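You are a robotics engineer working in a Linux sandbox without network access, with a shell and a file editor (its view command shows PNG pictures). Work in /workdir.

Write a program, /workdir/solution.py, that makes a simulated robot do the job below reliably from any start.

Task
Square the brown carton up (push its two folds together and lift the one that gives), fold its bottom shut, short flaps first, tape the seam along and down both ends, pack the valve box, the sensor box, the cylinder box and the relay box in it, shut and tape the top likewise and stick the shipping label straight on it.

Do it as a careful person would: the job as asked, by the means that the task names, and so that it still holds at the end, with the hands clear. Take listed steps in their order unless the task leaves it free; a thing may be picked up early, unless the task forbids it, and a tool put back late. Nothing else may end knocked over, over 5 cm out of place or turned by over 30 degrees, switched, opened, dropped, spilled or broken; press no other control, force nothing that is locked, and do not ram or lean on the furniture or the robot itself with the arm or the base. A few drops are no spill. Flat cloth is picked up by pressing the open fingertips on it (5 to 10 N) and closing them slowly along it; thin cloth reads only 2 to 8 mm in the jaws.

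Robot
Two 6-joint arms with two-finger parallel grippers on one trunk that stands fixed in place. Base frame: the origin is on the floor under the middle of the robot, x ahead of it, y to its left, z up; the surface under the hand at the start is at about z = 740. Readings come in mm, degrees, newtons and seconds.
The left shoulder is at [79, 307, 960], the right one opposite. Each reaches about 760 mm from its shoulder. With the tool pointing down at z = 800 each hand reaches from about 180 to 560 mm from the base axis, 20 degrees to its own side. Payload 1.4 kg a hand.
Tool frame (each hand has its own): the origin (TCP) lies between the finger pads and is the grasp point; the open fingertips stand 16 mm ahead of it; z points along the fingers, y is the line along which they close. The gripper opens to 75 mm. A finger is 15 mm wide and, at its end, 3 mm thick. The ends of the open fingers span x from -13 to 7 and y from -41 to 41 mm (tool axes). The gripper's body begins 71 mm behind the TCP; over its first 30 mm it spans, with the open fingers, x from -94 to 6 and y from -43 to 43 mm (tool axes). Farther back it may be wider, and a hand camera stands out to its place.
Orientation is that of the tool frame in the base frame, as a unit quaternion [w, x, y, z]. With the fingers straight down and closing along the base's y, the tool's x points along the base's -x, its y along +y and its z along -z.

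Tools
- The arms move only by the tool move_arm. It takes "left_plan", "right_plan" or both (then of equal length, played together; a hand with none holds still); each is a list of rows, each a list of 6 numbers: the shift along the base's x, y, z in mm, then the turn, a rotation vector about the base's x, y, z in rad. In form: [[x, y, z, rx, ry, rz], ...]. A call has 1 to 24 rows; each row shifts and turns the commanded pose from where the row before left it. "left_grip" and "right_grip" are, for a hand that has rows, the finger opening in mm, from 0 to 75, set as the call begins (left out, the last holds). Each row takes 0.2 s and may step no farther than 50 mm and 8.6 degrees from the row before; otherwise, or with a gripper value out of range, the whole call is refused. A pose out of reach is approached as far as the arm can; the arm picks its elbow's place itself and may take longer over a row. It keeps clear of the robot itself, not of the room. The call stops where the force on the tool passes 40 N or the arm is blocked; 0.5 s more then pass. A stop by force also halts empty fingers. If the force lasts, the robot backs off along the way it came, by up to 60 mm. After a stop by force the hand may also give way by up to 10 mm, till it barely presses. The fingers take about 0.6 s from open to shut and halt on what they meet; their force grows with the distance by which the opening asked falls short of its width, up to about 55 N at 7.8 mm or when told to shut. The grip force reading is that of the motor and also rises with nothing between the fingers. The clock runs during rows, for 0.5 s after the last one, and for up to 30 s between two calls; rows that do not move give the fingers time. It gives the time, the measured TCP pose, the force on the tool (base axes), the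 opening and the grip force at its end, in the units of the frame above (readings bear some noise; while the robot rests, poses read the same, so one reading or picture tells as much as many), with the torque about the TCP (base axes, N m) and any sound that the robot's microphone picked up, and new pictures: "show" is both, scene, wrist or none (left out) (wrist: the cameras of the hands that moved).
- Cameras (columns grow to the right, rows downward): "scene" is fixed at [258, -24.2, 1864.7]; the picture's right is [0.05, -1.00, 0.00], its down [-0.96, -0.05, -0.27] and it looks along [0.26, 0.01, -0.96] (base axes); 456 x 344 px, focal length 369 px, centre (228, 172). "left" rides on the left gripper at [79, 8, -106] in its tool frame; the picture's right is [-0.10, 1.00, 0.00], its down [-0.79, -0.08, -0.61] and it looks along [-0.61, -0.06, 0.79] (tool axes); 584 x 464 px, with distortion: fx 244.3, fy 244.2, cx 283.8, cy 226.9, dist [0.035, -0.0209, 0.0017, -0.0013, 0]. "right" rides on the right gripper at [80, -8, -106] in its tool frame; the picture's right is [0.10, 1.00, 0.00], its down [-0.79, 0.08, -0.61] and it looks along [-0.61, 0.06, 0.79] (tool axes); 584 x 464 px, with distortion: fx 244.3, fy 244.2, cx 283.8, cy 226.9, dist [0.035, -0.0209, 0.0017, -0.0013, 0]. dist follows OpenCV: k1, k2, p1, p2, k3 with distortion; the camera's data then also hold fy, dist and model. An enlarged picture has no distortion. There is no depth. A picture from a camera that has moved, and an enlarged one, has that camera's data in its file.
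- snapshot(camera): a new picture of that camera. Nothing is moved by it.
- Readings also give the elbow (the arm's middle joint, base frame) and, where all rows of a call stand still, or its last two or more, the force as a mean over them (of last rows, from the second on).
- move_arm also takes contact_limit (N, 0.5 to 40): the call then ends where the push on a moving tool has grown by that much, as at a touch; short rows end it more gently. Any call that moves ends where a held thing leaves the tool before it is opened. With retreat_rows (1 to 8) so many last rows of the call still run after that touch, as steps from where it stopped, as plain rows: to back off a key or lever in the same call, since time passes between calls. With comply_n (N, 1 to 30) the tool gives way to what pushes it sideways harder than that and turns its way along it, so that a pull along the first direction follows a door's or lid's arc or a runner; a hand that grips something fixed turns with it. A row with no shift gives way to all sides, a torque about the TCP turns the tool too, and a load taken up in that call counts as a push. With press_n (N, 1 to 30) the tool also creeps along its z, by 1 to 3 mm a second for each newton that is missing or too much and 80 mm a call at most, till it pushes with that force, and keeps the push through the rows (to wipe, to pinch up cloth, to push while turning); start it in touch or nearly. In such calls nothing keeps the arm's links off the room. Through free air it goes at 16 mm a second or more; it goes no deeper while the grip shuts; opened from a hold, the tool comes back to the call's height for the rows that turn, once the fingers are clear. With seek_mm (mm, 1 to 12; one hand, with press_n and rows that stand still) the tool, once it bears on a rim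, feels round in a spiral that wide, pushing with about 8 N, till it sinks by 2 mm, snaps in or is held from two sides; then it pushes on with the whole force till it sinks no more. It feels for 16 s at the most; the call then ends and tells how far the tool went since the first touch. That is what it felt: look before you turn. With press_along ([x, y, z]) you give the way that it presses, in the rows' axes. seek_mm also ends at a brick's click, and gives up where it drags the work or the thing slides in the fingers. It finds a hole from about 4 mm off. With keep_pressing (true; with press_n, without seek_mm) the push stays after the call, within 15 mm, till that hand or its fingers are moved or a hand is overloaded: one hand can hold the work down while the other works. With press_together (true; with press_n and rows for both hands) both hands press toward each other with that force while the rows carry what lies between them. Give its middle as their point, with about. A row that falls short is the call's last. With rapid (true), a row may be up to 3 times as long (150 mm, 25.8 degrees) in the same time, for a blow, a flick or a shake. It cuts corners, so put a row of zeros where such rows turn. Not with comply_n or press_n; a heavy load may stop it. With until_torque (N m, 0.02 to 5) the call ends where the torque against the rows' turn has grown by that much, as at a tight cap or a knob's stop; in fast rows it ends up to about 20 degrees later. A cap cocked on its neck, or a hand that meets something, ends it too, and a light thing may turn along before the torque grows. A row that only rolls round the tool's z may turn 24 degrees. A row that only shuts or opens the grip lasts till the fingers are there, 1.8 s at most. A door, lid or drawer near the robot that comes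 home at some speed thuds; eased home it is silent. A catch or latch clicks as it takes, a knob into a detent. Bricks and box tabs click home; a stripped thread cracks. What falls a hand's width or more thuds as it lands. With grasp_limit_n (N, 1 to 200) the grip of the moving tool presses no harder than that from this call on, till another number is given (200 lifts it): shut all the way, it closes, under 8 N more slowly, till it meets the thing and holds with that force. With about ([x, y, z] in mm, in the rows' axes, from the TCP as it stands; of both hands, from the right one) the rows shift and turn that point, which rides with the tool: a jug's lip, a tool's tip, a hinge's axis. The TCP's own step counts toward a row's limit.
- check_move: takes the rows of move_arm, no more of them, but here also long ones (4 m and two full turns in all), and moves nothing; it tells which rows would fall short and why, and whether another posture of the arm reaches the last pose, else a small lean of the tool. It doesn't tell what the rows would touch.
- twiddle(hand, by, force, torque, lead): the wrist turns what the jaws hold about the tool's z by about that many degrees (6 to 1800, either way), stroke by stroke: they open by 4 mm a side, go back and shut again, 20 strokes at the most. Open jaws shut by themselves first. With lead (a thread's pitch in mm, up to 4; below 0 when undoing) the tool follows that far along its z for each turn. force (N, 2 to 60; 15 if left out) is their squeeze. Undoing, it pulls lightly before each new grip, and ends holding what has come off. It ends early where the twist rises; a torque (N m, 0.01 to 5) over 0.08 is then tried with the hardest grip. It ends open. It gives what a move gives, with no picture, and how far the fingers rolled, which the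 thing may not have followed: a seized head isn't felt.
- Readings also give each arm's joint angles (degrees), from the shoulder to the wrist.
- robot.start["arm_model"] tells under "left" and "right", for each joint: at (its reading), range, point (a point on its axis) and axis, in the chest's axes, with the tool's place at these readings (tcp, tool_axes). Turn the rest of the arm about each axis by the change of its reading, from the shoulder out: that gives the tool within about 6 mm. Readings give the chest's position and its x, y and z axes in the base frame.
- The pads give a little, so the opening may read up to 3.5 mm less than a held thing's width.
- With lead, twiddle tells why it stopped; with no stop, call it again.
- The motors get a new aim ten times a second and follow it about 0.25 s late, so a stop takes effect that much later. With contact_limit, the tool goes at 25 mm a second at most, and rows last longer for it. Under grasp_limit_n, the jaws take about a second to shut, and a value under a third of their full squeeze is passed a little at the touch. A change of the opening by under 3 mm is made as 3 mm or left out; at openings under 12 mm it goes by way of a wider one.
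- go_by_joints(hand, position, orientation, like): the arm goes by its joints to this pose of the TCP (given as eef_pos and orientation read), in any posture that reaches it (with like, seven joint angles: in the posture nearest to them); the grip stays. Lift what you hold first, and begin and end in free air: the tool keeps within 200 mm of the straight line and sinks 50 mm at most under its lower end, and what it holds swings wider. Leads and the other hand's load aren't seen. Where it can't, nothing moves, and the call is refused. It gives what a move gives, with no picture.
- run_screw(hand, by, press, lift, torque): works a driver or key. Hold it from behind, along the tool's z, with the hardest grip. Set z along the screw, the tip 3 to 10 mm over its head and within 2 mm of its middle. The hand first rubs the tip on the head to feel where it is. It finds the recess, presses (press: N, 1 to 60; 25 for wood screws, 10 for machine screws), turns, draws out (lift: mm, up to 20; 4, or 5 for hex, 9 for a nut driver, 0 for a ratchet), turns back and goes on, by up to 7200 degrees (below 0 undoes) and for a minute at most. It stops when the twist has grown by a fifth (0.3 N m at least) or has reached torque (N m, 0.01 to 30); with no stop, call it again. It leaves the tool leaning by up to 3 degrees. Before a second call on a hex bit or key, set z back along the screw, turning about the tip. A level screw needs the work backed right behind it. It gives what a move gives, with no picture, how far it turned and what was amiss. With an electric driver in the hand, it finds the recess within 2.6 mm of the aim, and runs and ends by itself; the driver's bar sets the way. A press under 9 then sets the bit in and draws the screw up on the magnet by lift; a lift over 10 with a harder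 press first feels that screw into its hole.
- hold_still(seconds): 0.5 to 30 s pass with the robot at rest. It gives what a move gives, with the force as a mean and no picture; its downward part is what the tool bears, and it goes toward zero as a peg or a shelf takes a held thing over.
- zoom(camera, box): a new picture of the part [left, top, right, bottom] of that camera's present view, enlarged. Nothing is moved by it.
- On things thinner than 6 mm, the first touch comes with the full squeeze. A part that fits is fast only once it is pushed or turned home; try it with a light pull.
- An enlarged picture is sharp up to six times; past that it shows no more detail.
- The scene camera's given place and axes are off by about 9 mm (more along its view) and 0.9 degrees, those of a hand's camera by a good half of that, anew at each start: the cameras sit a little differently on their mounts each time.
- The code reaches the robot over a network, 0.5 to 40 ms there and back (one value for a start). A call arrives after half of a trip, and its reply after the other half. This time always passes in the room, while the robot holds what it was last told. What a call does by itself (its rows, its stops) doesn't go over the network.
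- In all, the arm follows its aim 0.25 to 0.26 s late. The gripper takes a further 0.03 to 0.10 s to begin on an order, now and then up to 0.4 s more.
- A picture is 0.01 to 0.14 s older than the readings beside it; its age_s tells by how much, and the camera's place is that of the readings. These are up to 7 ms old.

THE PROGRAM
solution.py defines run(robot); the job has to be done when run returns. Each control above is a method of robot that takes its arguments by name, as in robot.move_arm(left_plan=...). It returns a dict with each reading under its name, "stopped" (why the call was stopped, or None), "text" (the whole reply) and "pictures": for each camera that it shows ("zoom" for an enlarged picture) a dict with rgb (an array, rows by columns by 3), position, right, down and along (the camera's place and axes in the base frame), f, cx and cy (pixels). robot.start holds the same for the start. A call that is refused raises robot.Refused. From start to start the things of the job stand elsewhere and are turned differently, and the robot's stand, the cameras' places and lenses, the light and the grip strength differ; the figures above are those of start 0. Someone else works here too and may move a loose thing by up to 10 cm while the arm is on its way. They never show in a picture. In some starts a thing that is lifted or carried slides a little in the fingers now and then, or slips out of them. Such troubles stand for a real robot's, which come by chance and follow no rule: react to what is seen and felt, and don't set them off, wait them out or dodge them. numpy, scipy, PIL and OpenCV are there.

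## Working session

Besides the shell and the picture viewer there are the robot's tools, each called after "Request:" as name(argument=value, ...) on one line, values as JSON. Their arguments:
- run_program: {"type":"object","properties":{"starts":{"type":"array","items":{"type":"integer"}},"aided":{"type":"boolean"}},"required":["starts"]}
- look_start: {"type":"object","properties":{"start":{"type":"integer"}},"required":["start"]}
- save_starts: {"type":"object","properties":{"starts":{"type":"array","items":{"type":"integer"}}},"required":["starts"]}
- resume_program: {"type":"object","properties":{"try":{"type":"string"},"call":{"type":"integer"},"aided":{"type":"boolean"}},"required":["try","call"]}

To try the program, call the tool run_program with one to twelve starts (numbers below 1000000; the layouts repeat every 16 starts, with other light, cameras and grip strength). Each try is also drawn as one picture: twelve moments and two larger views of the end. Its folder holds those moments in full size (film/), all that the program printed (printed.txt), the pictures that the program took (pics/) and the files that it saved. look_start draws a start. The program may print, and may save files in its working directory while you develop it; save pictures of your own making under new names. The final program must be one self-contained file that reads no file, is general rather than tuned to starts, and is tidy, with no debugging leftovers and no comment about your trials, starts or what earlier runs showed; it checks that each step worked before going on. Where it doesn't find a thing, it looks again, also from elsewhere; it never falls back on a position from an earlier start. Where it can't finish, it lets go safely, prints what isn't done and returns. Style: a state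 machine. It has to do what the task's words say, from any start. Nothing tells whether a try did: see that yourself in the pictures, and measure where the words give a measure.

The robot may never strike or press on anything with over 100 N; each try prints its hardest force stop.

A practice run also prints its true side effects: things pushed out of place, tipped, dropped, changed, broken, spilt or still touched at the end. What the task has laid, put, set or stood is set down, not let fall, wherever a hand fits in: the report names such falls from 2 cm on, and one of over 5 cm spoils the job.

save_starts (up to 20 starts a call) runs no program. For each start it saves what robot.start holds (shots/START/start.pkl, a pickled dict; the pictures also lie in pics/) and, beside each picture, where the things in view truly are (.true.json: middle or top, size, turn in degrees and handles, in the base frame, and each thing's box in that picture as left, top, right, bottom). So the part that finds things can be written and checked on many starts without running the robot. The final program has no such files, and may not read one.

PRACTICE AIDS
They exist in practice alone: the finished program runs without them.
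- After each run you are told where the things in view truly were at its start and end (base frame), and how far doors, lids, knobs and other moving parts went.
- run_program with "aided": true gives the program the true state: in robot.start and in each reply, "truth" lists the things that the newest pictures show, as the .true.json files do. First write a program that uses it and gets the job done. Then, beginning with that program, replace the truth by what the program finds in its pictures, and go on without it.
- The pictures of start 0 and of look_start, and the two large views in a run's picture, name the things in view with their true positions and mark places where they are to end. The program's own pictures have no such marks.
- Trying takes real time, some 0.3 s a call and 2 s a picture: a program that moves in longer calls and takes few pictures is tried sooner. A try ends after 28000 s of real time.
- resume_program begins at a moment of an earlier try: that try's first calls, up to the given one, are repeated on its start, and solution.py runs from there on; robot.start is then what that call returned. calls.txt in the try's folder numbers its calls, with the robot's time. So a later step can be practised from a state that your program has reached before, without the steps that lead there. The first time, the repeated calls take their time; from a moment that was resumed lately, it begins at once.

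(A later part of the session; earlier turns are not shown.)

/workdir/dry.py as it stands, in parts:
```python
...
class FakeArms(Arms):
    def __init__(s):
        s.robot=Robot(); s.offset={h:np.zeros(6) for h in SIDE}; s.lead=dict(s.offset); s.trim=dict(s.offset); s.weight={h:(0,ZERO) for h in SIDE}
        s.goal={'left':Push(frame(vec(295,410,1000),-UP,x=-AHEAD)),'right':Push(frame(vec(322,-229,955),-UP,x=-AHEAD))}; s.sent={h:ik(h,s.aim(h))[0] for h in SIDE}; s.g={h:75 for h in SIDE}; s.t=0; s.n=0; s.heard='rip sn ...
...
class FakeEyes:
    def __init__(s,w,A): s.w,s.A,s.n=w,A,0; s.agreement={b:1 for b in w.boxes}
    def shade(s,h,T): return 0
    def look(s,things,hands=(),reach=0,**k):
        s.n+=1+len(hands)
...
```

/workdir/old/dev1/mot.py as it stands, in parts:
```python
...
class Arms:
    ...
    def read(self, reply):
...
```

```bash
cd /workdir && ./py - <<'EOF'
s=open('dry.py').read()
if 'def shade' not in s:
    s=s.replace("    def __init__(s,w,A): s.w,s.A,s.n=w,A,0\n","    def __init__(s,w,A): s.w,s.A,s.n=w,A,0; s.agreement={b:1 for b in w.boxes}\n    def shade(s,h,T): return 0\n")
    open('dry.py','w').write(s)
EOF
cmp solution.py good_098.py; (time ./py dry.py) 2>&1 | tail -22
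```

```text
1 f(450,-70,92) o(450,-70,92) s(430,-130,118) t(450,-150,131) p(440,-230,112) pack 3 gun 0/0 sim 632 calls 325 pics 129 cpu 14 check_label
0 f(450,-70,92) o(450,-70,92) s(430,-130,118) t(450,-150,131) p(440,-230,112) pack 3 gun 1/1 sim 672 calls 355 pics 136 cpu 16 check_label
3 f(450,-30,76) o(450,-70,92) s(430,-130,118) t(430,-150,128) p(440,-230,112) pack 2 gun 0/0 sim 599 calls 295 pics 123 cpu 15 check_label
2 f(450,-70,92) o(450,-70,92) s(430,-130,118) t(450,-150,131) p(440,-230,112) pack 3 gun 0/0 sim 605 calls 315 pics 127 cpu 17 check_label
5 f(435,-50,84) o(450,-70,92) s(430,-130,118) t(450,-150,131) p(440,-230,112) pack 3 gun 0/0 sim 615 calls 314 pics 127 cpu 14 check_label
4 f(405,-210,92) o(405,-210,100) s(420,-250,112) t(430,-170,128) p(430,-230,112) pack 2 gun 1/1 sim 648 calls 336 pics 132 cpu 19 check_label
6 f(375,-150,92) o(375,-150,92) s(400,-210,118) t(430,-190,128) p(440,-230,112) pack 2 gun 0/0 sim 625 calls 324 pics 129 cpu 14 check_label
7 f(450,-130,92) o(450,-130,92) s(460,-130,118) t(460,-150,131) p(460,-230,112) pack 4 gun 1/1 sim 672 calls 347 pics 134 cpu 21 check_label
8 f(450,-70,92) o(450,-70,92) s(430,-130,118) t(450,-150,131) p(440,-230,112) pack 3 gun 0/0 sim 640 calls 334 pics 131 cpu 14 check_label
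9 f(435,-70,92) o(435,-70,92) s(430,-130,118) t(450,-150,131) p(440,-230,112) pack 2 gun 0/0 sim 629 calls 326 pics 129 cpu 16 check_label
10 f(450,-70,92) o(450,-70,92) s(450,-130,118) t(450,-150,131) p(450,-230,112) pack 4 gun 1/1 sim 696 calls 368 pics 138 cpu 22 check_label
11 f(390,-90,84) o(405,-130,100) s(430,-150,118) t(430,-150,128) p(440,-230,112) pack 4 gun 0/0 sim 634 calls 322 pics 129 cpu 27 check_label
12 f(420,-210,92) o(420,-230,92) s(420,-230,118) t(430,-190,128) p(440,-230,120) pack 2 gun 0/0 sim 623 calls 316 pics 127 cpu 32 check_label
13 f(450,-70,92) o(450,-70,92) s(430,-130,118) t(450,-150,131) p(440,-230,112) pack 3 gun 0/0 sim 620 calls 323 pics 129 cpu 15 check_label
14 f(435,-70,92) o(435,-70,92) s(430,-130,118) t(450,-150,131) p(440,-230,112) pack 3 gun 0/0 sim 598 calls 312 pics 127 cpu 14 check_label
15 f(450,-70,92) o(450,-70,92) s(430,-130,118) t(450,-150,131) p(440,-230,112) pack 4 gun 0/0 sim 653 calls 333 pics 131 cpu 21 check_label

real	2m34.846s
user	4m50.773s
sys	0m2.169s
```

```bash
cd /workdir && cat src/f_eyes.py | sed -n 215,520p
```

```text
            A = np.diag(vec(*rad([0.6, 0.6, 0.6, 2.5, 2.5, 2.5]), 3, 3, 3))
            A[6:, :6] = -jacobian(hand, rad([0, 25, 90, 65, 90, 0]), ZERO) @ A[:6, :6]  # joints are off by degrees, yet the TCP only by millimetres
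            self.doubt(hand + " arm", A @ A.T)

    def doubt(self, name, cov):
        slot = self.slot[name]
        self.cov[slot], self.cov[:, slot] = 0, 0
        self.cov[slot, slot] = cov

    def loosen(self, thing):
        """Allows for the thing having slid on the table or in the fingers."""
        if thing.hand:
            R, spread = thing.grasp[:3, :3], vec(4, 0.7, 4, *rad([thing.flop, 4, 1]))
        else:
            thing.T = thing.at_rest()
            R, spread = thing.T[:3, :3], vec(15, 15, 0.8, *rad([0.5, 0.5, 8]))
        A = block_diag(R.T * spread[:3], R.T * spread[3:], np.diag(thing.play()))
        self.doubt(thing.name, A @ A.T)

    # ---- taking pictures

    def view(self, camera, picture):
        return View(camera, picture, self.arms, self.world, self.greys)

    def scene_view(self, things):
        """The whole scene, or the part round these things enlarged."""
        if not things:
            self.overview = self.view("scene", self.robot.snapshot(camera="scene")["pictures"]["scene"])
            return self.overview
        size = vec(*self.overview.light.shape[::-1])
        pixels, depths = self.overview.project(np.array([thing.p for thing in things]))
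        half = size * min(((np.ptp(pixels, axis=0) + 500 * self.overview.f / depths.mean()) / size).max(), 1) / 2
        middle = np.clip((pixels.min(0) + pixels.max(0)) / 2, half, size - half)
        reply = self.robot.zoom(camera="scene", box=[round(x) for x in (*(middle - half), *(middle + half))])
        return self.view("scene", reply["pictures"]["zoom"])

    def hand_view(self, hand):
        return self.view(hand, self.robot.snapshot(camera=hand)["pictures"][hand])

    def shade(self, hand, T):
        """The share of the table that the arm would hide from the scene camera with its hand there."""
        eye, balls = self.mount["scene"][:3, 3], arm_balls(hand, ik(hand, T)[0], 75)
        rays = np.array([unit(vec(x, y, TABLE + 30) - eye) for x in range(240, 700, 20) for y in range(-750, 380, 20)])
        return (norm(np.cross(balls[:, :3] - eye, rays[:, None]), axis=2) < balls[:, 3] + 8).any(1).mean()

    def tool(self, view):
        return fk(view.camera, view.joints[view.camera][0] + self.arms.offset[view.camera]) if view.camera in SIDE else pose()

    def place(self, views):
        """Puts the cameras and the held things where they are now believed to be."""
        for view in views:
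            view.T = self.tool(view) @ self.mount[view.camera]
        for thing in self.world.things:
            if thing.hand:
                thing.T = self.arms.now(thing.hand) @ thing.grasp

    # ---- fitting

    def twists(self, view, name, T, hand):
        """How a body moves with each number of the filter's state."""
        twists = np.zeros((6, len(self.cov)))
        twists[:, self.slot[name]][:, :6] = own_twists(T)
        if hand in SIDE:
            twists[:, self.slot[hand + " arm"]] = np.hstack([joint_twists(hand, view.joints[hand][0] + self.arms.offset[hand]), np.eye(6, 3)])
        return twists

    def slopes(self, view, rim, twists, thing=None):
        """How many pixels each point of a rim moves out with each number of the filter's state."""
        slopes = np.hstack([rim.out, np.cross(rim.point, rim.out)]) @ (twists - self.twists(view, view.camera, view.T, view.camera))
        if thing and len(thing.angles):
            before = np.array([inv(thing.T @ part.pose) for part in thing.parts()])
            for k, change in enumerate(0.001 * np.eye(len(thing.angles))):
                twin = thing.bent(change)
                moves = (twin.T @ np.array([part.pose for part in twin.parts()]) @ before - np.eye(4))[rim.part, :3] / 0.001
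                slopes[:, self.slot[thing.name].start + 6 + k] = np.einsum("ni,nij,nj->n", rim.out, moves, np.insert(rim.point, 3, 1, axis=1))
        return slopes * rim.scale[:, None]

    def measure(self, view, tips, things, reach):
        """Slopes, misses and noise (pixels) of each thing's outline and of the fingertips."""
        for thing, rim in view.outlines(things, view.hidden(self.arms.offset)).items():
            if len(rim.part) > 3:
                slopes = self.slopes(view, rim, self.twists(view, thing.name, thing.T, thing.hand), thing)
                noise = np.hypot(0.8, 0.8 * rim.scale)
                likely = 3 * np.sqrt(((slopes @ self.cov) * slopes).sum(1))
                yield thing, slopes, view.misses(rim, 3 * noise + np.minimum(likely, reach)), noise
        for tip, pixel in tips:
            point = apply(self.tool(view), tip)
            rim = view.rim(None, None, np.array([point] * 2), np.cross(point - view.T[:3, 3], view.T[:3, :2].T))
            twists = self.twists(view, view.camera, np.zeros((4, 4)), view.camera)
            yield None, self.slopes(view, rim, twists), ((pixel - rim.pixel) * rim.normal).sum(1), np.full(2, 1.5)

    def shift(self, step):
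        for camera, mount in self.mount.items():
            self.mount[camera] = nudged(mount, step[self.slot[camera]])
        for hand in SIDE:
            self.arms.offset[hand] = self.arms.offset[hand] + step[self.slot[hand + " arm"]][:6]
            BASE[hand] = BASE[hand] + step[self.slot[hand + " arm"]][6:]
        for thing in self.world.known():
            own = step[self.slot[thing.name]]
            if thing.hand:
                thing.grasp = nudged(thing.grasp, own[:6])
            thing.become(thing.at(nudged(thing.T, own[:6])).bent(own[6:]))

    def fit(self, views, things, keep=True):
        """Gives the things whose outlines disagree with the pictures; the fit is kept only if there are none."""
        prior, moved = np.linalg.inv(self.cov), np.zeros(len(self.cov))
        self.place(views)
        tips = [view.find_fingertips(self.tool(view)) if view.camera in SIDE else [] for view in views]
        for reach in (28, 20, 14, 9, 5, 3, 1, 0):
            weights, pull, seen, agreed = prior.copy(), -prior @ moved, Counter(), Counter()
            for view, found in zip(views, tips):
                for thing, slopes, misses, noise in self.measure(view, found, things, reach):
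                    good, misses = np.isfinite(misses), np.nan_to_num(misses)
                    weight = good * min(1, 12 / max(good.sum(), 1)) / ((noise + reach / 4) ** 2 + misses ** 2 / 2)
                    weights += slopes.T * weight @ slopes
                    pull += slopes.T * weight @ misses
                    seen[thing] += len(good)
                    agreed[thing] += good.sum()
            step = np.linalg.solve(weights, pull)
            moved += step
            self.shift(step)
            self.place(views)
        self.tally = {thing.name: (agreed[thing], seen[thing]) for thing in things if seen[thing]}
        self.agreement = {thing: (agreed[thing] + 3) / (seen[thing] + 4) for thing in things}
        refuted = [thing for thing in things if agreed[thing] < 0.6 * seen[thing] - 5]
        if refuted or not keep:
            self.shift(-moved)
            self.place(views)
        else:
            self.cov = np.linalg.inv(weights)
        return refuted

    # ---- searching

    def search(self, thing, views, reach):
        """Tries the thing at every place within reach and every turn; takes the best if it is good enough."""
        start = thing.at(thing.at_rest())
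        grid = np.array([[x, y, start.p[2]] for x in np.arange(*thing.range_x, thing.grain) for y in np.arange(-850, 450, thing.grain)])
        grid = grid[(norm(grid - start.p, axis=1) < reach) & self.world.before_board(grid)]
        others = Room(self.world.blocks(), ignore=(thing.name, "table"))
        grid = grid[thing.dropped | (block_gaps(others.poses, others.halves, np.insert(grid, 3, 0, axis=1)).min(0) > 0)]
        lookalikes = ("board", "feeder label")[:2 - thing.dropped] if thing in self.world.boxes else ()
        unwanted = [block for block in self.world.blocks() if block[0] in lookalikes]
        tries = (found for view in views for found in view.matches(start, grid, view.hidden(self.arms.offset, unwanted)))
        score, twin = max(tries, key=lambda found: found[0], default=(0, None))
        self.score = score
        if score > 0.34:
            thing.become(twin)
        return score > 0.34

    def perched(self, thing):
        """The fallen thing on the table, on a box and on the feeder, each looking the same to the scene camera."""
        ray = self.overview.T[:3, 3] - thing.p
        for perch in (0, 32, 2 * Feeder.height):
            twin = thing.at(shifted(thing.T, (perch - thing.perch) * ray / ray[2]))
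            twin.perch = perch
            yield twin

    def can_lie(self, thing):
        room = Room(self.world.blocks(), ignore=(thing.name, "carton"))
        return room.gap(vec(*thing.p, 8)[None]) > 0 > room.gap(vec(*(thing.p - (thing.height + 8) * UP), 4)[None])

    def reconsider(self, thing, views, reach):
        """Takes the guess at the thing's shape and place, or at how it sits in the fingers, that agrees best with the pictures."""
        def merit(cost, guess):
            thing.become(guess.at(guess.T))
            self.loosen(thing)
            self.fit(views, self.world.known(), keep=False)
            return self.agreement[thing] - cost
        believed = thing.at(thing.T)
        guesses = [(-0.03, believed), *(believed.slipped() if thing.hand else believed.shapes())]
        if not thing.hand and self.search(thing, views, reach):
            guesses.append((0.03, thing.at(thing.T)))
        best = max(guesses, key=lambda guess: merit(*guess))[1]
        if thing.dropped and not thing.hand:
            best = max(self.perched(best), key=lambda guess: merit(0.05 * (guess.perch != best.perch) - 0.3 * self.can_lie(guess), guess))
        thing.become(best)
        self.loosen(thing)

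    def look(self, things, hands=(), everywhere=False):
        """Looks with the scene camera and these hands' cameras; gives those of the things that it does not find."""
        if hands:
            self.arms.wait()
        self.place([self.overview])
        views = [self.scene_view(() if everywhere else things), *map(self.hand_view, hands)]
        self.place(views)
        self.latest = {view.camera: view for view in views}
        for hand in SIDE:
            slot = self.slot[hand + " arm"]
            self.cov[slot, slot] += np.diag(vec(*rad([0.1, 0.1, 0.1, 0.3, 0.3, 0.3]), 0.3, 0.3, 0.3) ** 2)
        missing = [thing for thing in things if thing.T is None and not self.search(thing, views, np.inf)]
        found, searched, reach = [thing for thing in things if thing not in missing], set(), np.inf if everywhere else 160
        for thing in found:
            self.loosen(thing)
        self.fit(views, self.world.known(), keep=False)
        for thing in [thing for thing in found if self.agreement[thing] < 0.82 or thing.dropped and not thing.hand]:
            self.reconsider(thing, views, reach)
        while refuted := self.fit(views + self.unused, [thing for thing in self.world.known() if thing not in missing]):
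            for thing in refuted:
                if thing.hand or thing in searched or not self.search(thing, views, reach):
                    missing.append(thing)
                searched.add(thing)
                self.loosen(thing)
        self.unused = []
        return [thing for thing in things if thing in missing]

    def find_table(self):
        """Finds the bright rim at the table's near and left edges, and the board at its back."""
        view, world = self.scene_view(()), self.world
        self.place([view])

        def edge(lines, inward):
            across = (sample(view.light, view.project(lines + d * inward)[0], outside=np.nan) for d in (-8, 1, 5, 9, 20, 35))
            outside, *rim, inside, farther = across
            ridge, top = np.clip(np.max(rim, axis=0) - np.maximum(outside, inside), 0, 0.2), np.minimum(inside, farther)
            return lines[np.nan_to_num(ridge * (top > 0.75) * np.clip(top - outside, 0.15, 0.5)).mean(1).argmax(), 0]
        world.near = edge(np.array([[[x, y, TABLE] for y in range(-650, 190, 10)] for x in range(160, 420, 3)]), AHEAD)[0]
        world.left = edge(np.array([[[world.near + x, y, TABLE] for x in range(20, 400, 10)] for y in range(170, 450, 3)]), -LEFTWARD)[1]
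        world.board.T = None
        return self.search(world.board, [view], np.inf)

    def share(self, camera, colour, points):
        """How much of that colour these points (in the frame of the carton's lid) show in the camera's last picture."""
        view = self.latest[camera]
        shown = np.where(view.hidden(self.arms.offset), np.nan, np.minimum(view.maps[COLOURS.index(colour)], 1))
        values = sample(shown, view.project(apply(self.world.carton.lid(), points))[0], order=0, outside=np.nan)
        return np.nansum(values, axis=-1) / np.maximum(np.isfinite(values).sum(-1), values.shape[-1] / 2)

    def find_packed(self, box):
        """Finds a packed box's top in the right hand's last picture, near where it was put; tells whether it is there."""
        def cover(alongs, acrosses):
            tops = apply(box.stowed, np.array([vec(*xy, 1) for xy in itertools.product(alongs, acrosses)]) * box.half)
            return self.share("right", box.colour.replace("white", "pale"), shifts[:, None] + tops)
        shifts = np.array([[a, b, 0] for a in range(-40, 41, 2) for b in range(-44, 45, 2)])
        inside = cover(np.linspace(-0.97, 0.97, 16), np.linspace(-0.9, 0.9, 6))
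        best = (inside - cover((-1.12, -1.04, 1.04, 1.12), (-0.5, 0.5)) / 3 - norm(shifts, axis=1) / 1000).argmax()
        if inside[best] > 0.4:
            box.stowed = shifted(box.stowed, shifts[best])
        self.score = inside[best]
        return inside[best] > 0.4

    def bare(self, camera, points):
        """How many of these points on the tape's way show in the camera's last picture, neither redder nor glossier than the card beside them."""
        view = self.latest[camera]
        hidden = view.hidden(self.arms.offset)

        def mean(channel, acrosses):
            pixels = view.project(apply(self.world.carton.lid(), np.array(points)[:, None] + np.outer(acrosses, NEAR)))[0]
            return np.ma.masked_invalid(sample(np.where(hidden, np.nan, np.log(view.rgb[..., channel] + 0.01)), pixels, outside=np.nan)).mean(1)
        red, green = (mean(k, [*range(-17, -6, 2), *range(7, 18, 2)]) - mean(k, [*range(-42, -31, 2), *range(32, 43, 2)]) for k in (0, 1))
        self.score = np.ma.concatenate([red - green, red])
        return ((red - green < 0.04) & (red < 0.15)).filled(False).sum()

    def tape_on_seam(self):
        return self.bare("scene", [(along, 0, 0) for along in range(-100, 101, 20)]) < 2

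    def tape_on_end(self, hand):
        return not self.bare(hand, [(SIDE[hand] * END, 0, -down) for down in (13, 30, 48)])
```

```bash
cd /workdir && cat src/e_strokes.py
```

```text
from d_room import *
# ---------------------------------------------------------------- strokes
# Most are given in a work frame: x along the carton to its left end, y toward the robot, z up.

ALONG, NEAR = AHEAD, LEFTWARD
END = HALF_LENGTH + BOARD
FLOOR = 2.5 * BOARD - 2 * HALF_HEIGHT
SHUT = {"left": 0, "right": 0}


def choices(*axes):
    """Every mix of the axes' values, led by a cost that grows with the place of each value in its axis."""
    return [(3.0 * sum(k for k, _ in mix), *(value for _, value in mix)) for mix in itertools.product(*map(enumerate, axes))]


def in_step(moments):
    return {hand: [moment[hand] for moment in moments] for hand in moments[0]}


def piece(ways, first, last=None):
    return {hand: way[first:last] for hand, way in ways.items()}


def pointing(lean, azimuth):
    """The direction that leans from straight down toward that azimuth."""
    return toward(-UP, toward(ALONG, NEAR, azimuth), lean)


def touching(p, into, z, x, newtons=0.0):
    """The shut fingertips pressing at p on a face."""
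    R = frame(ZERO, z, x)[:3, :3]
    bulge = 8.5 * abs(R[:, 0] @ into) + 3 * abs(R[:, 1] @ into)
    return Push(pose(p - bulge * into, R) @ pose(vec(1.5, 0, 0) - TIP), newtons * into)


def looking(hand, T):
    return Stroke("look from elsewhere", T, choices(), lambda: {hand: [pose()]}, {hand: 75})


# ---- taking, setting down and dragging; a grip is the tool's pose in the thing's frame

# (skew, cant) in degrees; a far cant gives a loose fit, which only does for the left hand, since that merely hands things over
ASKEW = {"right": list(itertools.product((0, 8, -8, 16, -16, 24, -24), (0, 12, -12)))}
ASKEW["left"] = ASKEW["right"] + list(itertools.product((0, 14, -14), (23, -23, 34, -34)))


def grips(thing):
    leans = choices(thing.holds(), (0, 15, -15, 28, -28, 40, -38, 48))
    return [(cost, frame(hold, toward(-UP, -x, lean), x=x)) for cost, hold, lean in leans for x in (AHEAD, -AHEAD)]


def taking(thing, offers, spare=26.0):
    """Down on a thing with one of the (cost, hand, grip) offered; if the jaws come askew, they turn it as they shut."""
    def make(hand, grip, skew, cant):
        T = turned(grip, rad(vec(cant, 0, skew)), grip[:3, 3])
        return {hand: [shifted(T, 45 * UP - 20 * T[:3, 2]), shifted(T, 25 * UP), T, shifted(T, 45 * UP)]}
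    options = [(cost + 0.5 * abs(skew) + 1.5 * abs(cant), hand, grip, skew, cant) for cost, hand, grip in offers for skew, cant in ASKEW[hand]]
    opening = dict.fromkeys(SIDE, min(thing.width + spare, 75))
    return Stroke(f"take the {thing.name}", thing.T, options, make, opening, (thing.name, "table"), blocks=(BY_CHEST,))


def setting_down(thing, hand, grip, spots):
    def make(spot):
        return {hand: [shifted(spot @ grip, 45 * UP), shifted(spot @ grip, -2 * UP), shifted(spot @ grip, 55 * UP)]}
    return Stroke(f"set the {thing.name} down", pose(), spots, make, {hand: thing.width + 18}, ("table",), (thing.name,))


def drawing_near(gun):
    """Jaws that slant too much to lift the gun reach farther; they draw its handle toward the shoulder."""
    def make(lean, along, side):
        p = apply(gun.T, vec(along, gun.holds()[0][1], 1))
        out = level(p - BASE["right"])
        T = frame(p, toward(-UP, out, lean), x=side * gun.T[:3, 0]) @ pose(-4 * UP)
        drawn, off = shifted(T, -70 * out), pose(-50 * UP)
        return {"right": [T @ off, T, drawn, drawn @ off]}
    options = choices((28, 35, 42, 50), (-85, -65, -110), (1, -1))
    return Stroke("draw the tape gun nearer", pose(), options, make, {"right": 56}, touch=(gun.name, "table"))


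def dragging(tool, moves, newtons, drag):
    """Fingers that come down, press, and take along through these moves what lies under them."""
    way = [move @ tool for move in moves]
    pulls = [drag * level(b[:3, 3] - a[:3, 3] + 1e-3) for a, b in zip([tool] + way, way)]
    return ([shifted(tool, 35 * UP), tool, Push(tool, -newtons * UP)] + [Push(T, pull - newtons * UP) for T, pull in zip(way, pulls)]
            + [Push(way[-1], -newtons * UP), way[-1], shifted(way[-1], 45 * UP)])


def sliding(carton, goal):
    """Two fingers can turn the flat carton only while it moves, so they go in loops where the straight way is too short."""
    loops = max(round((8 * deg(norm(turn_between(carton.T, goal))) - norm(goal[:3, 3] - carton.p)) / 100 + 0.3), 0)
    moves = [shifted(blend(carton.T, goal, t), bool(loops) * 17 * min(1, 6 * (1 - t)) * toward(AHEAD, LEFTWARD, 360 * loops * t)) @ inv(carton.T)
             for t in fractions(4 + 8 * loops)]

    def make(hand, offset, lean, azimuth):
        x = toward(AHEAD, LEFTWARD, azimuth)
        return {hand: dragging(touching(apply(carton.T, vec(offset, 6, 0)), -UP, toward(-UP, -x, lean), x).pose, moves, 8, 4)}
    options = [(*o, azimuth) for o in choices(("right", "left"), (0, 40), (0, 15, -15, 28)) for azimuth in range(0, 360, 30)]
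    return Stroke("slide the flat carton", pose(), options, make, dict.fromkeys(SIDE, 75), touch=("carton", "table"))


# ---- squaring up, standing and turning the carton

BESIDE, OVERBENT = 14.0, 134.0
AT_GOAL, LETTING_BACK = -7, -4  # the moments of squaring with which its last two parts begin


def on_fold(hand, p, lean, away, force=ZERO):
    """The foremost corner of the shut fingertips at p, facing the other hand."""
    inward = -SIDE[hand] * ALONG
    corner = vec(7, -3 * SIDE[hand], 16)
    T = frame(p, rx(-rad(away)) @ toward(-UP, inward, lean), x=rx(-rad(away)) @ (NEAR + 0.2 * inward))
    return Push(T @ pose(-corner), force, corner)


def squaring(carton, goal):
    """Down beside the folds, against them and round to square; then along to the goal and far past square, since it springs back.

    Until the right wall is steep, a fingertip would slide down it, so the side of the finger bears on its upper edge.
    """
    drift = inv(carton.fold()) @ goal

    def make(left_lean, left_away, right_lean, right_away):
        def moment(degrees, newtons, out=0.0, up=0.0):
            lifted = np.interp(degrees, (70, 95), (0, 1))
            leans = np.interp(degrees, (95, 130), (left_lean, 62)), np.interp(degrees, (10, 82, 112, 135, 160), (0, right_lean, 45, 45, 20))
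            left = vec(15 * lifted * np.tan(rad(degrees - 90)), 0, BOARD + 15 * lifted)
            edge = vec(-2 * HALF_LENGTH - BOARD * np.sin(rad(degrees)), 0, BOARD) + 2 * HALF_WIDTH * toward(-ALONG, UP, degrees)
            right = edge + np.interp(degrees, (16, 70), (4, 14)) * toward(-UP, ALONG, min(leans[1], 90 - degrees))
            force = newtons * unit(left - right)
            down = 5 * (1 - lifted) if newtons else 0
            return {"left": on_fold("left", left + vec(out, 0, up), leans[0], left_away, vec(-force[0], 0, -down)),
                    "right": on_fold("right", right + vec(-out, 0, up), leans[1], right_away, force)}
        first = max(carton.squareness, 2)
        arc = [m for m in ((3, 23), (6, 28), (10, 26), (16, 18), (25, 11), (40, 6), (58, 4), (70, 4), (82, 4), (95, 4)) if m[0] > first]
        here = in_step([moment(*m) for m in ((first, 0, BESIDE, 30), (first, 0, BESIDE), (first, 4), *arc)])
        there = in_step([moment(*m) for m in ((100, 4), (116, 4), (OVERBENT, 6), (116, 1), (100, 0), (90, 0, 20), (90, 0, 35, 30))])
        return {h: here[h] + placed(drift, there[h]) for h in SIDE}
    options = choices((38, 28), (12, 26, 38), (4, 12), (8, 22))
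    return Stroke("square the carton", carton.fold(), options, make, SHUT, ("table",), ("carton",))


def standing(carton, spot):
    """The left hand pinches the uppermost bottom flap and stands the carton on its top flaps."""
    def make(dip, skew, along):
        a = carton.angles[0]
        edge = HALF_WIDTH * vec(-np.cos(a), np.sin(a), 0) + vec(along, BOARD + 1, 18 - HINGE["back"] - FLAP)
        pinch = frame(edge, toward(UP, -AHEAD, skew), x=AHEAD + UP)
        dipped = turned(pinch, rad(dip) * AHEAD, edge)
        flight = carton.flight(spot)[1:]
        return {"left": [carton.T @ shifted(dipped, -50 * rx(rad(dip)) @ UP), carton.T @ dipped,
                         *(T @ pinch for T in flight), flight[-1] @ shifted(pinch, -30 * UP - 35 * pinch[:3, 2])]}
    options = choices((5, 0, 10, 15), (45, 55, 35, 62), (15, 35))
    return Stroke("stand the carton up", pose(), options, make, {"left": 44}, ignore=("carton",))


def carrying(carton, spot, roll):
    """Both hands press on the end walls and take the carton to the spot, rolling it on by that many quarters."""
    middle = pose(carton.p, rz(carton.yaw))
    moves = [T @ inv(carton.T) @ middle for T in carton.flight(spot, roll)]

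    def way(hand, near, lean, slope):
        inward = -SIDE[hand] * ALONG
        corner = vec(-11 if hand == "left" else 7, 0, 16)
        T = frame(near * NEAR - END * inward, toward(inward, toward(-NEAR, -UP, slope), lean), x=-SIDE[hand] * inward) @ pose(-corner)
        off, press = shifted(T, -24 * inward), Push(T, 7 * inward, corner)
        spin = np.linspace(0, rad(36) * roll * (hand == "right"), len(moves))
        frames = [move @ pose(R=rx(-angle)) for move, angle in zip(moves, spin)]
        return placed(middle, [off, T, press]) + [placed(W, [press])[0] for W in frames] + placed(frames[-1], [T, off])

    def make(near, *aims):
        return {"left": way("left", near, *aims[:2]), "right": way("right", near, *aims[2:])}
    options = choices((0,) if roll else (0, 25, 45), (28, 35, 39), (45, 60, 30), (52, 60, 68, 75), (15, 30) if roll else (30, 15, 45))
    return Stroke("carry the carton", pose(), options, make, {"left": 50, "right": 0}, ignore=("carton",))


# ---- flaps

LEAD = 16.0  # by how many degrees the finger's goal runs ahead of the flap; steps are (that angle, the push)
YIELDING = (48, 60, 85), (1, 0.85, 0.72)  # a crease resists less once it has broken
HARDEST_FINISH = {SHORT: 6.5, LONG: 9.0}  # past shut, a push on a short flap draws the carton off the hand that backs it
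TO_THE_FLAP = [(-22, 0), (-3, 0)]
FOLDING = [(30, 6), (60, 6), (90, 6)]
OFF_THE_FLAP = [(80, 0), (55, 0), (35, 0), (22, 0, 22)]


def hinge_of(pair, hand):
    """The middle of the hinge on that hand's side, and the way out from there."""
    out, half = (SIDE[hand] * ALONG, HALF_LENGTH) if pair == SHORT else (-SIDE[hand] * NEAR, HALF_WIDTH)
    return (half + BOARD / 2) * out + (HINGE[pair[0]] - HALF_HEIGHT) * UP, out


def folding(carton, pair, hands, steps=TO_THE_FLAP + FOLDING + OFF_THE_FLAP):
    """These hands fold the flaps on their sides in turn, while the other hand backs the carton: as high as it can, lest that tip."""
    def make(left_lean, azimuth, right_lean, turn):
        def aims(degrees):
            if pair == LONG:
                return {"left": (pointing(left_lean, azimuth), ALONG), "right": (pointing(right_lean, -70), toward(ALONG, NEAR, turn))}
            steeper = 0.14 * max(degrees, 0)
            return {"left": (pointing(left_lean - steeper, azimuth), -toward(ALONG, NEAR, azimuth)),
                    "right": (pointing(right_lean - steeper, 0) - turn * NEAR, NEAR)}

        def on_card(hand, degrees, lever, away=0.0):
            hinge, out = hinge_of(pair, hand)
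            face = toward(out, UP, degrees)
            slant = -22 * ALONG * ((pair, hand) == (LONG, "left"))  # this finger lies along the card, and touches behind its tip
            return touching(hinge + slant + lever * toward(UP, -out, degrees) + (BOARD / 2 + away) * face, -face, *aims(degrees)[hand]).pose

        def moment(hand, degrees, newtons, clear=0.0):
            other, out, high = OTHER[hand], hinge_of(pair, hand)[1], (pair, hand) == (LONG, "left")
            force = -newtons * toward(out, UP, degrees - (np.interp(degrees, (46, 60, 85), (11, 5, 6)) if high else 6))
            back = (min(degrees, newtons), 40) if high else (0, -12, max(-3 - degrees, clear))
            return {hand: Push(on_card(hand, degrees, np.interp(degrees, (30, 80), (65, 56)) + clear), force),
                    other: Push(on_card(other, *back), max(force @ (0.3 * UP - out), 0) * out)}
        return in_step([moment(hand, *step) for hand in hands for step in steps])
    options = (choices((55, 62, 48), (180, 190, 170), (45, 37, 31), (0.5, 0.35, 0.7, 0.9)) if pair == SHORT
               else choices((52, 44), (171, 160, 178, 150), (40, 48, 32), (110, 130, 90)))
    folded = tuple(f"carton {carton.wall_at(pair, hand)}" for hand in hands)
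    others = [("card", T, half) for name, T, half in carton.blocks() if not name.startswith(folded)]
    return Stroke("fold the flaps", carton.lid(), options, make, SHUT, ("card",), ("carton",), blocks=others)


def creasing(carton, wall, goal=None):
    """Down over a folded short flap and its wall with open jaws, out to the wall, along with the carton to its goal and up again."""
    drift = pose() if goal is None else inv(carton.lid()) @ goal.lid()

    def make(lean, across):
        way = [fingertips(vec(s * SIDE[wall], across, z), pointing(lean, -90), x=NEAR) for s, z in ((100, 48), (100, 0), (103, -42), (109, -42))]
        return {"right": way + placed(drift, [*way[:0:-1], shifted(way[0], -12 * UP)])}
    return Stroke("crease a short flap", carton.lid(), choices((0, 8, 16), (32, 24)), make, {"right": 66}, ignore=("carton",))


def holding_shut(carton):
    """The left hand's open fingers shut both long flaps and hold them."""
    def make(lean):
        return {"left": [Push(touching(vec(62, 0, z), -UP, pointing(lean, 180), ALONG).pose, force)
                         for z, force in ((72, ZERO), (32, -6 * UP), (0, vec(-3.5, 0, -15.5)))]}
    return Stroke("hold the flaps shut", carton.lid(), choices((45, 53, 37)), make, {"left": 60}, ignore=("carton",))


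# ---- tape: moments are (along, height, the handle's slope, push along, push up) of the roller's axis

BY_WALL = END + ROLLER_RADIUS
UP_AND_OVER = [(-BY_WALL - 25, -58, 95), (-BY_WALL, -58, 95, 5, 0), (-BY_WALL, -14, 95, 5, 0), (-BY_WALL, 2, 93, 2.5, 1), (-END - 6, 26, 90),
               (-END + 17, 26, 90), (-END + 17, ROLLER_RADIUS, 90, 0.5, -2), (-END + 20, ROLLER_RADIUS, 90, 0.5, -7)]
TO_THE_MIDDLE = [(along, ROLLER_RADIUS, slope, 0, -7) for along, slope in ((-70, 88), (-42, 86), (-18, 85))]
LEAN_FORWARD = [(along, ROLLER_RADIUS, 36, 0, -7) for along in (0, 25)]
ON_TO_THE_END = [(along, ROLLER_RADIUS, 36, 0, -7) for along in (32, 60, 88, 103)]
OVER_THE_EDGE = [(END - 6, ROLLER_RADIUS, 36), (BY_WALL, 13, 36), (BY_WALL + 7, 8, 36), (BY_WALL + 7, -5, 36)]
DOWN_THE_END = [(BY_WALL, -8, 36, -3, -1), (BY_WALL, -12, 36, -6, -1), (BY_WALL, -66, 36, -6, 0)]
CUT = [(BY_WALL, -65, 58, -4.5, 0)]
AWAY = [(BY_WALL + 10, -63, 58), (BY_WALL + 45, -50, 55)]
OFF = [(BY_WALL + 70, 45, 50)]
GUN_SHAPE = Gun().balls()


def taping_grips(gun):
    return [(cost, "right", frame(gun.holds()[0], toward(-UP, AHEAD, lean), x=AHEAD)) for cost, lean in choices((15, 25))]


def taping(carton, grasp, moments):
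    """The roller along the seam; grasp is the gun in the tool frame."""
    def gun_at(s, z, slope, along=0.0, up=0.0):
        gun = frame(vec(s, 0, z), NEAR, x=-toward(ALONG, UP, slope)) @ pose(-ROLLER)
        return Push(gun @ inv(grasp), vec(along, 0, up), apply(grasp, ROLLER))

    def make():
        return {"right": [gun_at(*moment) for moment in moments]}
    return Stroke("tape the seam", carton.lid(), choices(), make, {}, ignore=("carton", "tape gun"), load=moved_balls(grasp, GUN_SHAPE))


def steadying(carton, grasp):
    """The left hand bears on the far flap while the gun goes down the end."""
    def make(along, lean, azimuth, roll):
        z = pointing(lean, azimuth)
        tool = touching(vec(along, -56, 0), -UP, z, rot(rad(roll) * z) @ UP).pose
        return {"left": [shifted(tool, 30 * UP), tool, Push(tool, vec(2.5, 0, -14.3))]}
    options = choices((58, 72, 44), (62, 50, 70), (130, 140), (30, 45, 10))
    gun = taping(carton, grasp, ON_TO_THE_END + OVER_THE_EDGE + DOWN_THE_END + CUT + AWAY).swept()
    return Stroke("steady the carton", carton.lid(), options, make, {"left": 30}, ignore=("carton",), rest=(gun,))


def viewing_end(carton, hand):
    """This hand hangs beside the end wall on its side, with its camera facing that wall."""
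    def make(lean, near, turn, height):
        return {hand: [frame(vec(SIDE[hand] * (END + 80), near, height), pointing(lean, -90), x=toward(SIDE[hand] * ALONG, NEAR, turn))]}
    return Stroke("look at an end", carton.lid(), choices((20, 0, 35), (60, 20, 100), (38, 55, 20), (-15, 15)), make, {hand: 75})


# ---- packing

class Berth(NamedTuple):
    """Where a box goes in the lid's frame: it comes down at the first place across and is slid through the others."""
    along: float
    across: tuple
    floor: float = FLOOR


# The hand cannot reach the floor by the near wall, so the sensor box shoves the valve box there.
BERTHS = {"valve box": Berth(0, (12, 19)), "sensor box": Berth(0, (-42, 9, -48)),
          "cylinder box": Berth(-15, (2,)), "relay box": Berth(0, (-40, -47), FLOOR + BOXES["sensor box"][3])}
HAND_FITS = -6.0  # where the TCP lies along the carton when the hand and its camera are midway between the short flaps


def packing_grips(box):
    grip = frame(box.hold(HAND_FITS - BERTHS[box.name].along), -UP, x=AHEAD)
    return [(0, "right", pose(R=rz(turn)) @ grip) for turn in (0, np.pi)]


def reaching_in(across):
    """The way to point at that place on the floor, with the palm clear of the far wall and the wrist of the far flap."""
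    return pointing(np.interp(across, (-48, -20, 19), (15, 8, 5)), -90)


def packing(carton, box):
    berth, depth = BERTHS[box.name], box.hold(0)[2] - 4  # the hand sags as it takes a box
    along = np.clip(berth.along - box.grasp[0, 3], HAND_FITS - 4, HAND_FITS + 4)

    def at(across, lift):
        z = reaching_in(across)
        return frame(vec(along, across, berth.floor + box.half[2] - box.half[1] * z[1] + lift), z, x=ALONG) @ pose(-depth * UP)

    def make(lean):
        over, inside = (frame(vec(along, across, z), pointing(lean + 4, -90), x=ALONG) for across, z in ((0, FLAP + 45), (berth.across[0] / 2, 10)))
        down = at(berth.across[-1], 1)
        return {"right": [over, inside, at(berth.across[0], 38), *(at(across, 8) for across in berth.across), down, down @ pose(-35 * UP), inside, over]}
    return Stroke(f"pack the {box.name}", carton.lid(), choices((0, 8)), make, {}, ignore=("carton", "table", *BOXES))


def in_the_sweep(box, wall):
    """How far a packed box reaches into the way that this wall's short flap takes when it is creased."""
    T = box.stowed
    depth = HINGE[wall] - HALF_HEIGHT - T[2, 3] - box.half[2]
    free = HALF_LENGTH - np.sqrt(max(FLAP ** 2 - depth ** 2, 0))
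    return SIDE[wall] * T[0, 3] + np.abs(T[0, :3]) @ box.half - free


def nudging(carton, box, distance):
    """Shut fingers reach in between the short flaps, drag a packed box along and come out without lifting a flap by its edge."""
    T = box.stowed

    def make():
        tool = fingertips(vec(4 - distance / 2, T[1, 3], T[2, 3] + box.half[2]), pointing(T[1, 3] / 4, 90), x=ALONG)
        way = dragging(tool, [pose(t * distance * ALONG) for t in (0.2, 1)], 6, 3.2)
        clear, back = pose((tool[2, 3] - FLAP) * UP), -0.6 * max(distance, 0) * ALONG
        return {"right": [way[0] @ clear, *way[:-1], shifted(way[-2], back + 16 * UP), shifted(way[-1], back) @ clear]}
    return Stroke(f"shift the {box.name}", carton.lid(), choices(), make, {"right": 0}, ignore=("carton",))


# ---- label

LABEL_PLACE = pose(vec(0, 41, 0), rz(np.pi))
LABEL_PINCH = vec(15 - LABEL[0], 0, 0)


def label_grip(dip, skew, roll):
    return frame(LABEL_PINCH, toward(toward(AHEAD, LEFTWARD, skew), -UP, dip), y=roll * UP) @ pose(vec(3, 0, 0) - TIP)


def peeling(feeder, carton):
    """Jaws over and under the label's free end, then up and away; the last pose only shows that it can be laid."""
    label = feeder.T @ feeder.offered()

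    def make(dip, skew, roll):
        T = label_grip(dip, skew, roll)
        back = -level(T[:3, 2])
        laid = inv(label) @ carton.lid() @ LABEL_PLACE @ shifted(T, 30 * UP)
        return {"left": [shifted(T, 42 * back), T, shifted(T, 5 * back + 15 * UP), shifted(T, 25 * back + 70 * UP), laid]}
    options = choices((15, 20, 10, 25), (0, -15, -30, 15, -45, 30, -55), (1, -1))
    return Stroke("peel the label", label, options, make, {"left": 30}, touch=("feeder",))


def dab(along, height, aim, newtons=0):
    lean, azimuth, roll = aim
    return touching(vec(along, LABEL_PLACE[1, 3], height), -UP, pointing(lean, azimuth), toward(ALONG, NEAR, roll), newtons)


def labelling(carton, label):
    """The left hand lays the label, the right one presses its far end and the left slides out."""
    droop = Rotation.align_vectors([UP], [label.T[:3, 2]])[0].as_rotvec()
    laid = LABEL_PLACE @ inv(turned(label.T, droop, apply(label.T, LABEL_PINCH))) @ label.T @ inv(label.grasp)

    def make(*aim):
        left = [shifted(laid, vec(s, 0, z)) for s, z in ((-3, 55), (-3, 30), (0, 7), (0, 7), (0, 7), (30, 9))]
        return {"left": left, "right": [dab(s, z, aim) for s, z in ((-115, 45), (-100, 40), (-32, 25), (-32, 0))] + [dab(-32, 0, aim, 7)] * 2}
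    return Stroke("lay the label", carton.lid(), choices((25, 35, 15), (-60, -30, -90), (135, 90, 180)), make, {"right": 0}, ignore=("carton",))


def dabbing(carton, aim):
    """The right hand's way from there, pressing the rest of the label down."""
    dabs = [dab(s, z, aim, newtons) for s in (-5, 20, 42) for z, newtons in ((15, 0), (0, 0), (0, 7), (15, 0))]
    return placed(carton.lid(), [dab(-32, 15, aim), *dabs, dab(30, 50, aim)])
```

```bash
cd /workdir && cat src/b_arms.py | sed -n '/^class Arms/,$p'
```

```text
class Arms:
    """Drives the soft arms, allowing for their joints' offsets, give and friction."""

    def __init__(self, robot):
        BASE.update(NOMINAL_BASE)
        self.robot = robot
        self.offset = {h: np.zeros(6) for h in SIDE}
        self.lead = {h: np.zeros(6) for h in SIDE}
        self.weight = {h: (0.0, ZERO) for h in SIDE}
        self.reply = robot.start
        self.sent, self.goal = {}, {}
        for hand in SIDE:
            self.start_afresh(hand)

    def reading(self, hand):
        w, x, y, z = self.reply[hand + "_orientation"]
        return pose(self.reply[hand + "_eef_pos"], Rotation.from_quat([x, y, z, w]).as_matrix())

    def angles(self, hand):
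        return rad(np.delete(self.reply[hand + "_joint angles"], 2))

    def q(self, hand):
        return self.angles(hand) + self.offset[hand]

    def now(self, hand):
        return fk(hand, self.q(hand))

    def tip(self, hand):
        return apply(self.now(hand), TIP)

    def opening(self, hand):
        return self.reply[hand + "_opening"]

    def pinching(self, hand):
        return self.opening(hand) > 1 and self.reply[hand + "_finger_force"] > 5

    def aim(self, hand):
        return self.goal[hand].pose

    def lag(self, hand):
        """What the hand's working point falls short of its goal."""
        goal = self.goal[hand]
        return apply(goal.pose, goal.at) - apply(self.now(hand), goal.at)

    def start_afresh(self, hand):
        """Takes it that the hand, free of outside force, has got to where it was told."""
        self.sent[hand] = ik(hand, shifted(self.reading(hand), BASE[hand] - NOMINAL_BASE[hand]))[0] + self.lead[hand]
        self.ease(hand)

    def line_up(self, hand):
        """In free air: tells the arm its goal outright, since after a stop it is not known just what it holds to."""
        q = self.command(hand, self.goal[hand])
        T = shifted(fk(hand, q), NOMINAL_BASE[hand] - BASE[hand])
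        orientation = np.roll(Rotation.from_matrix(T[:3, :3]).as_quat(), 1)
        with contextlib.suppress(self.robot.Refused):
            self.reply = self.robot.go_by_joints(hand=hand, position=T[:3, 3].tolist(), orientation=orientation.tolist(),
                                                 like=np.insert(deg(q), 2, 0).tolist())
            self.sent[hand] = q

    def ease(self, hand):
        self.goal[hand] = Push(self.now(hand))

    def give(self, hand, q, force, at):
        """How far the joints give under that force."""
        return jacobian(hand, q, at).T @ force / 1000 / STIFFNESS

    def sag(self, hand, q):
        """How far (mm) its load draws the hand from where it is told to be; at about 50 the robot takes the arm for blocked."""
        newtons, at = self.weight[hand]
        return norm(jacobian(hand, q, ZERO) @ self.give(hand, q, newtons * UP, at))

    def allowance(self, hand, q):
        newtons, at = self.weight[hand]
        return self.give(hand, q, newtons * UP, at) + self.lead[hand] - self.offset[hand]

    def exerted(self, hand, at=TIP):
        """The force that this point of the tool exerts, from how far the joints have given."""
        q = self.q(hand)
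        given = self.sent[hand] - self.allowance(hand, q) - q
        return np.linalg.lstsq(np.array([self.give(hand, q, e, at) / FRICTION_LAG for e in np.eye(3)]).T, given / FRICTION_LAG, rcond=None)[0]

    def command(self, hand, goal):
        """The joint angles to ask for, so that the tool gets to the goal."""
        q, margin = ik(hand, goal.pose)
        before, margin_before = ik(hand, self.aim(hand))
        require(margin > min(margin_before, 0) - 0.05, f"the {hand} arm cannot reach")
        self.lead[hand] = np.clip(self.lead[hand] + 8 * (q - before), -FRICTION_LAG, FRICTION_LAG)
        self.goal[hand] = goal
        q = np.clip(q + self.give(hand, q, goal.force, goal.at) + self.allowance(hand, q), Q_LOW, Q_HIGH)
        q[2] = max(q[2], FORE_BEND + 0.2)
        return q

    def play(self, paths, grip=None, rapid=False, **options):
        """Plays goals, a row for each, both hands in step."""
        limit = (90, 24) if rapid else (49, 8.4)
        rows = {h: [] for h in paths}
        sent, kept = dict(self.sent), (dict(self.goal), dict(self.lead))
        try:
            for k in range(max(map(len, paths.values()))):
                asked = {h: self.command(h, as_push(path[min(k, len(path) - 1)])) for h, path in paths.items()}
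                legs = {h: (fk(h, sent[h]), fk(h, asked[h])) for h in paths}
                n = len(fractions(max(span(*leg, *limit) for leg in legs.values())))
                for h, (A, B) in legs.items():
                    rows[h] += [(np.r_[B[:3, 3] - A[:3, 3], turn_between(A, B)] / n).tolist()] * n
                sent.update(asked)
        except Trouble:
            self.goal, self.lead = kept
            raise
        self.sent = sent
        options.update({h + "_grip": float(opening) for h, opening in (grip or {}).items()}, **({"rapid": True} if rapid else {}))
        self.heard = ""
        for first in range(0, max(map(len, rows.values())), 24):
            self.reply = self.robot.move_arm(**{h + "_plan": r[first:first + 24] for h, r in rows.items()}, **options)
            text = self.reply["text"]
            self.heard += "".join(line for line in text.splitlines() if line.startswith("heard"))
            if self.reply["stopped"] or "out of reach" in text:
                for hand in paths:
                    self.lead[hand] = np.zeros(6)
                    self.start_afresh(hand)
                raise Trouble(f"the arm was stopped ({self.reply['stopped'] or 'out of reach'})")

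    def move(self, goals, mm=30, degrees=6, **options):
        """Moves straight through the goals, by about that much a row."""
        goals = {h: [as_push(g) for g in (way if isinstance(way, list) else [way])] for h, way in goals.items()}
        paths = {h: [self.goal[h]] for h in goals}
        for k in range(max(map(len, goals.values()))):
            legs = {h: (paths[h][-1], way[min(k, len(way) - 1)]) for h, way in goals.items()}
            steps = max(max(span(a.pose, b.pose, mm, degrees), norm(b.force - a.force) / 6) for a, b in legs.values())
            for h, (a, b) in legs.items():
                at = b.at if b.force.any() else a.at
                paths[h] += [Push(blend(a.pose, b.pose, t), a.force + t * (b.force - a.force), at) for t in fractions(steps)[:-1]] + [b]
        self.play({h: path[1:] for h, path in paths.items()}, **options)

    def grip(self, hand, opening, newtons=200):
        self.play({hand: [self.goal[hand]]}, {hand: opening}, grasp_limit_n=newtons)
        return self.opening(hand)

    def wait(self, seconds=0.5):
        self.reply = self.robot.hold_still(seconds=seconds)
```

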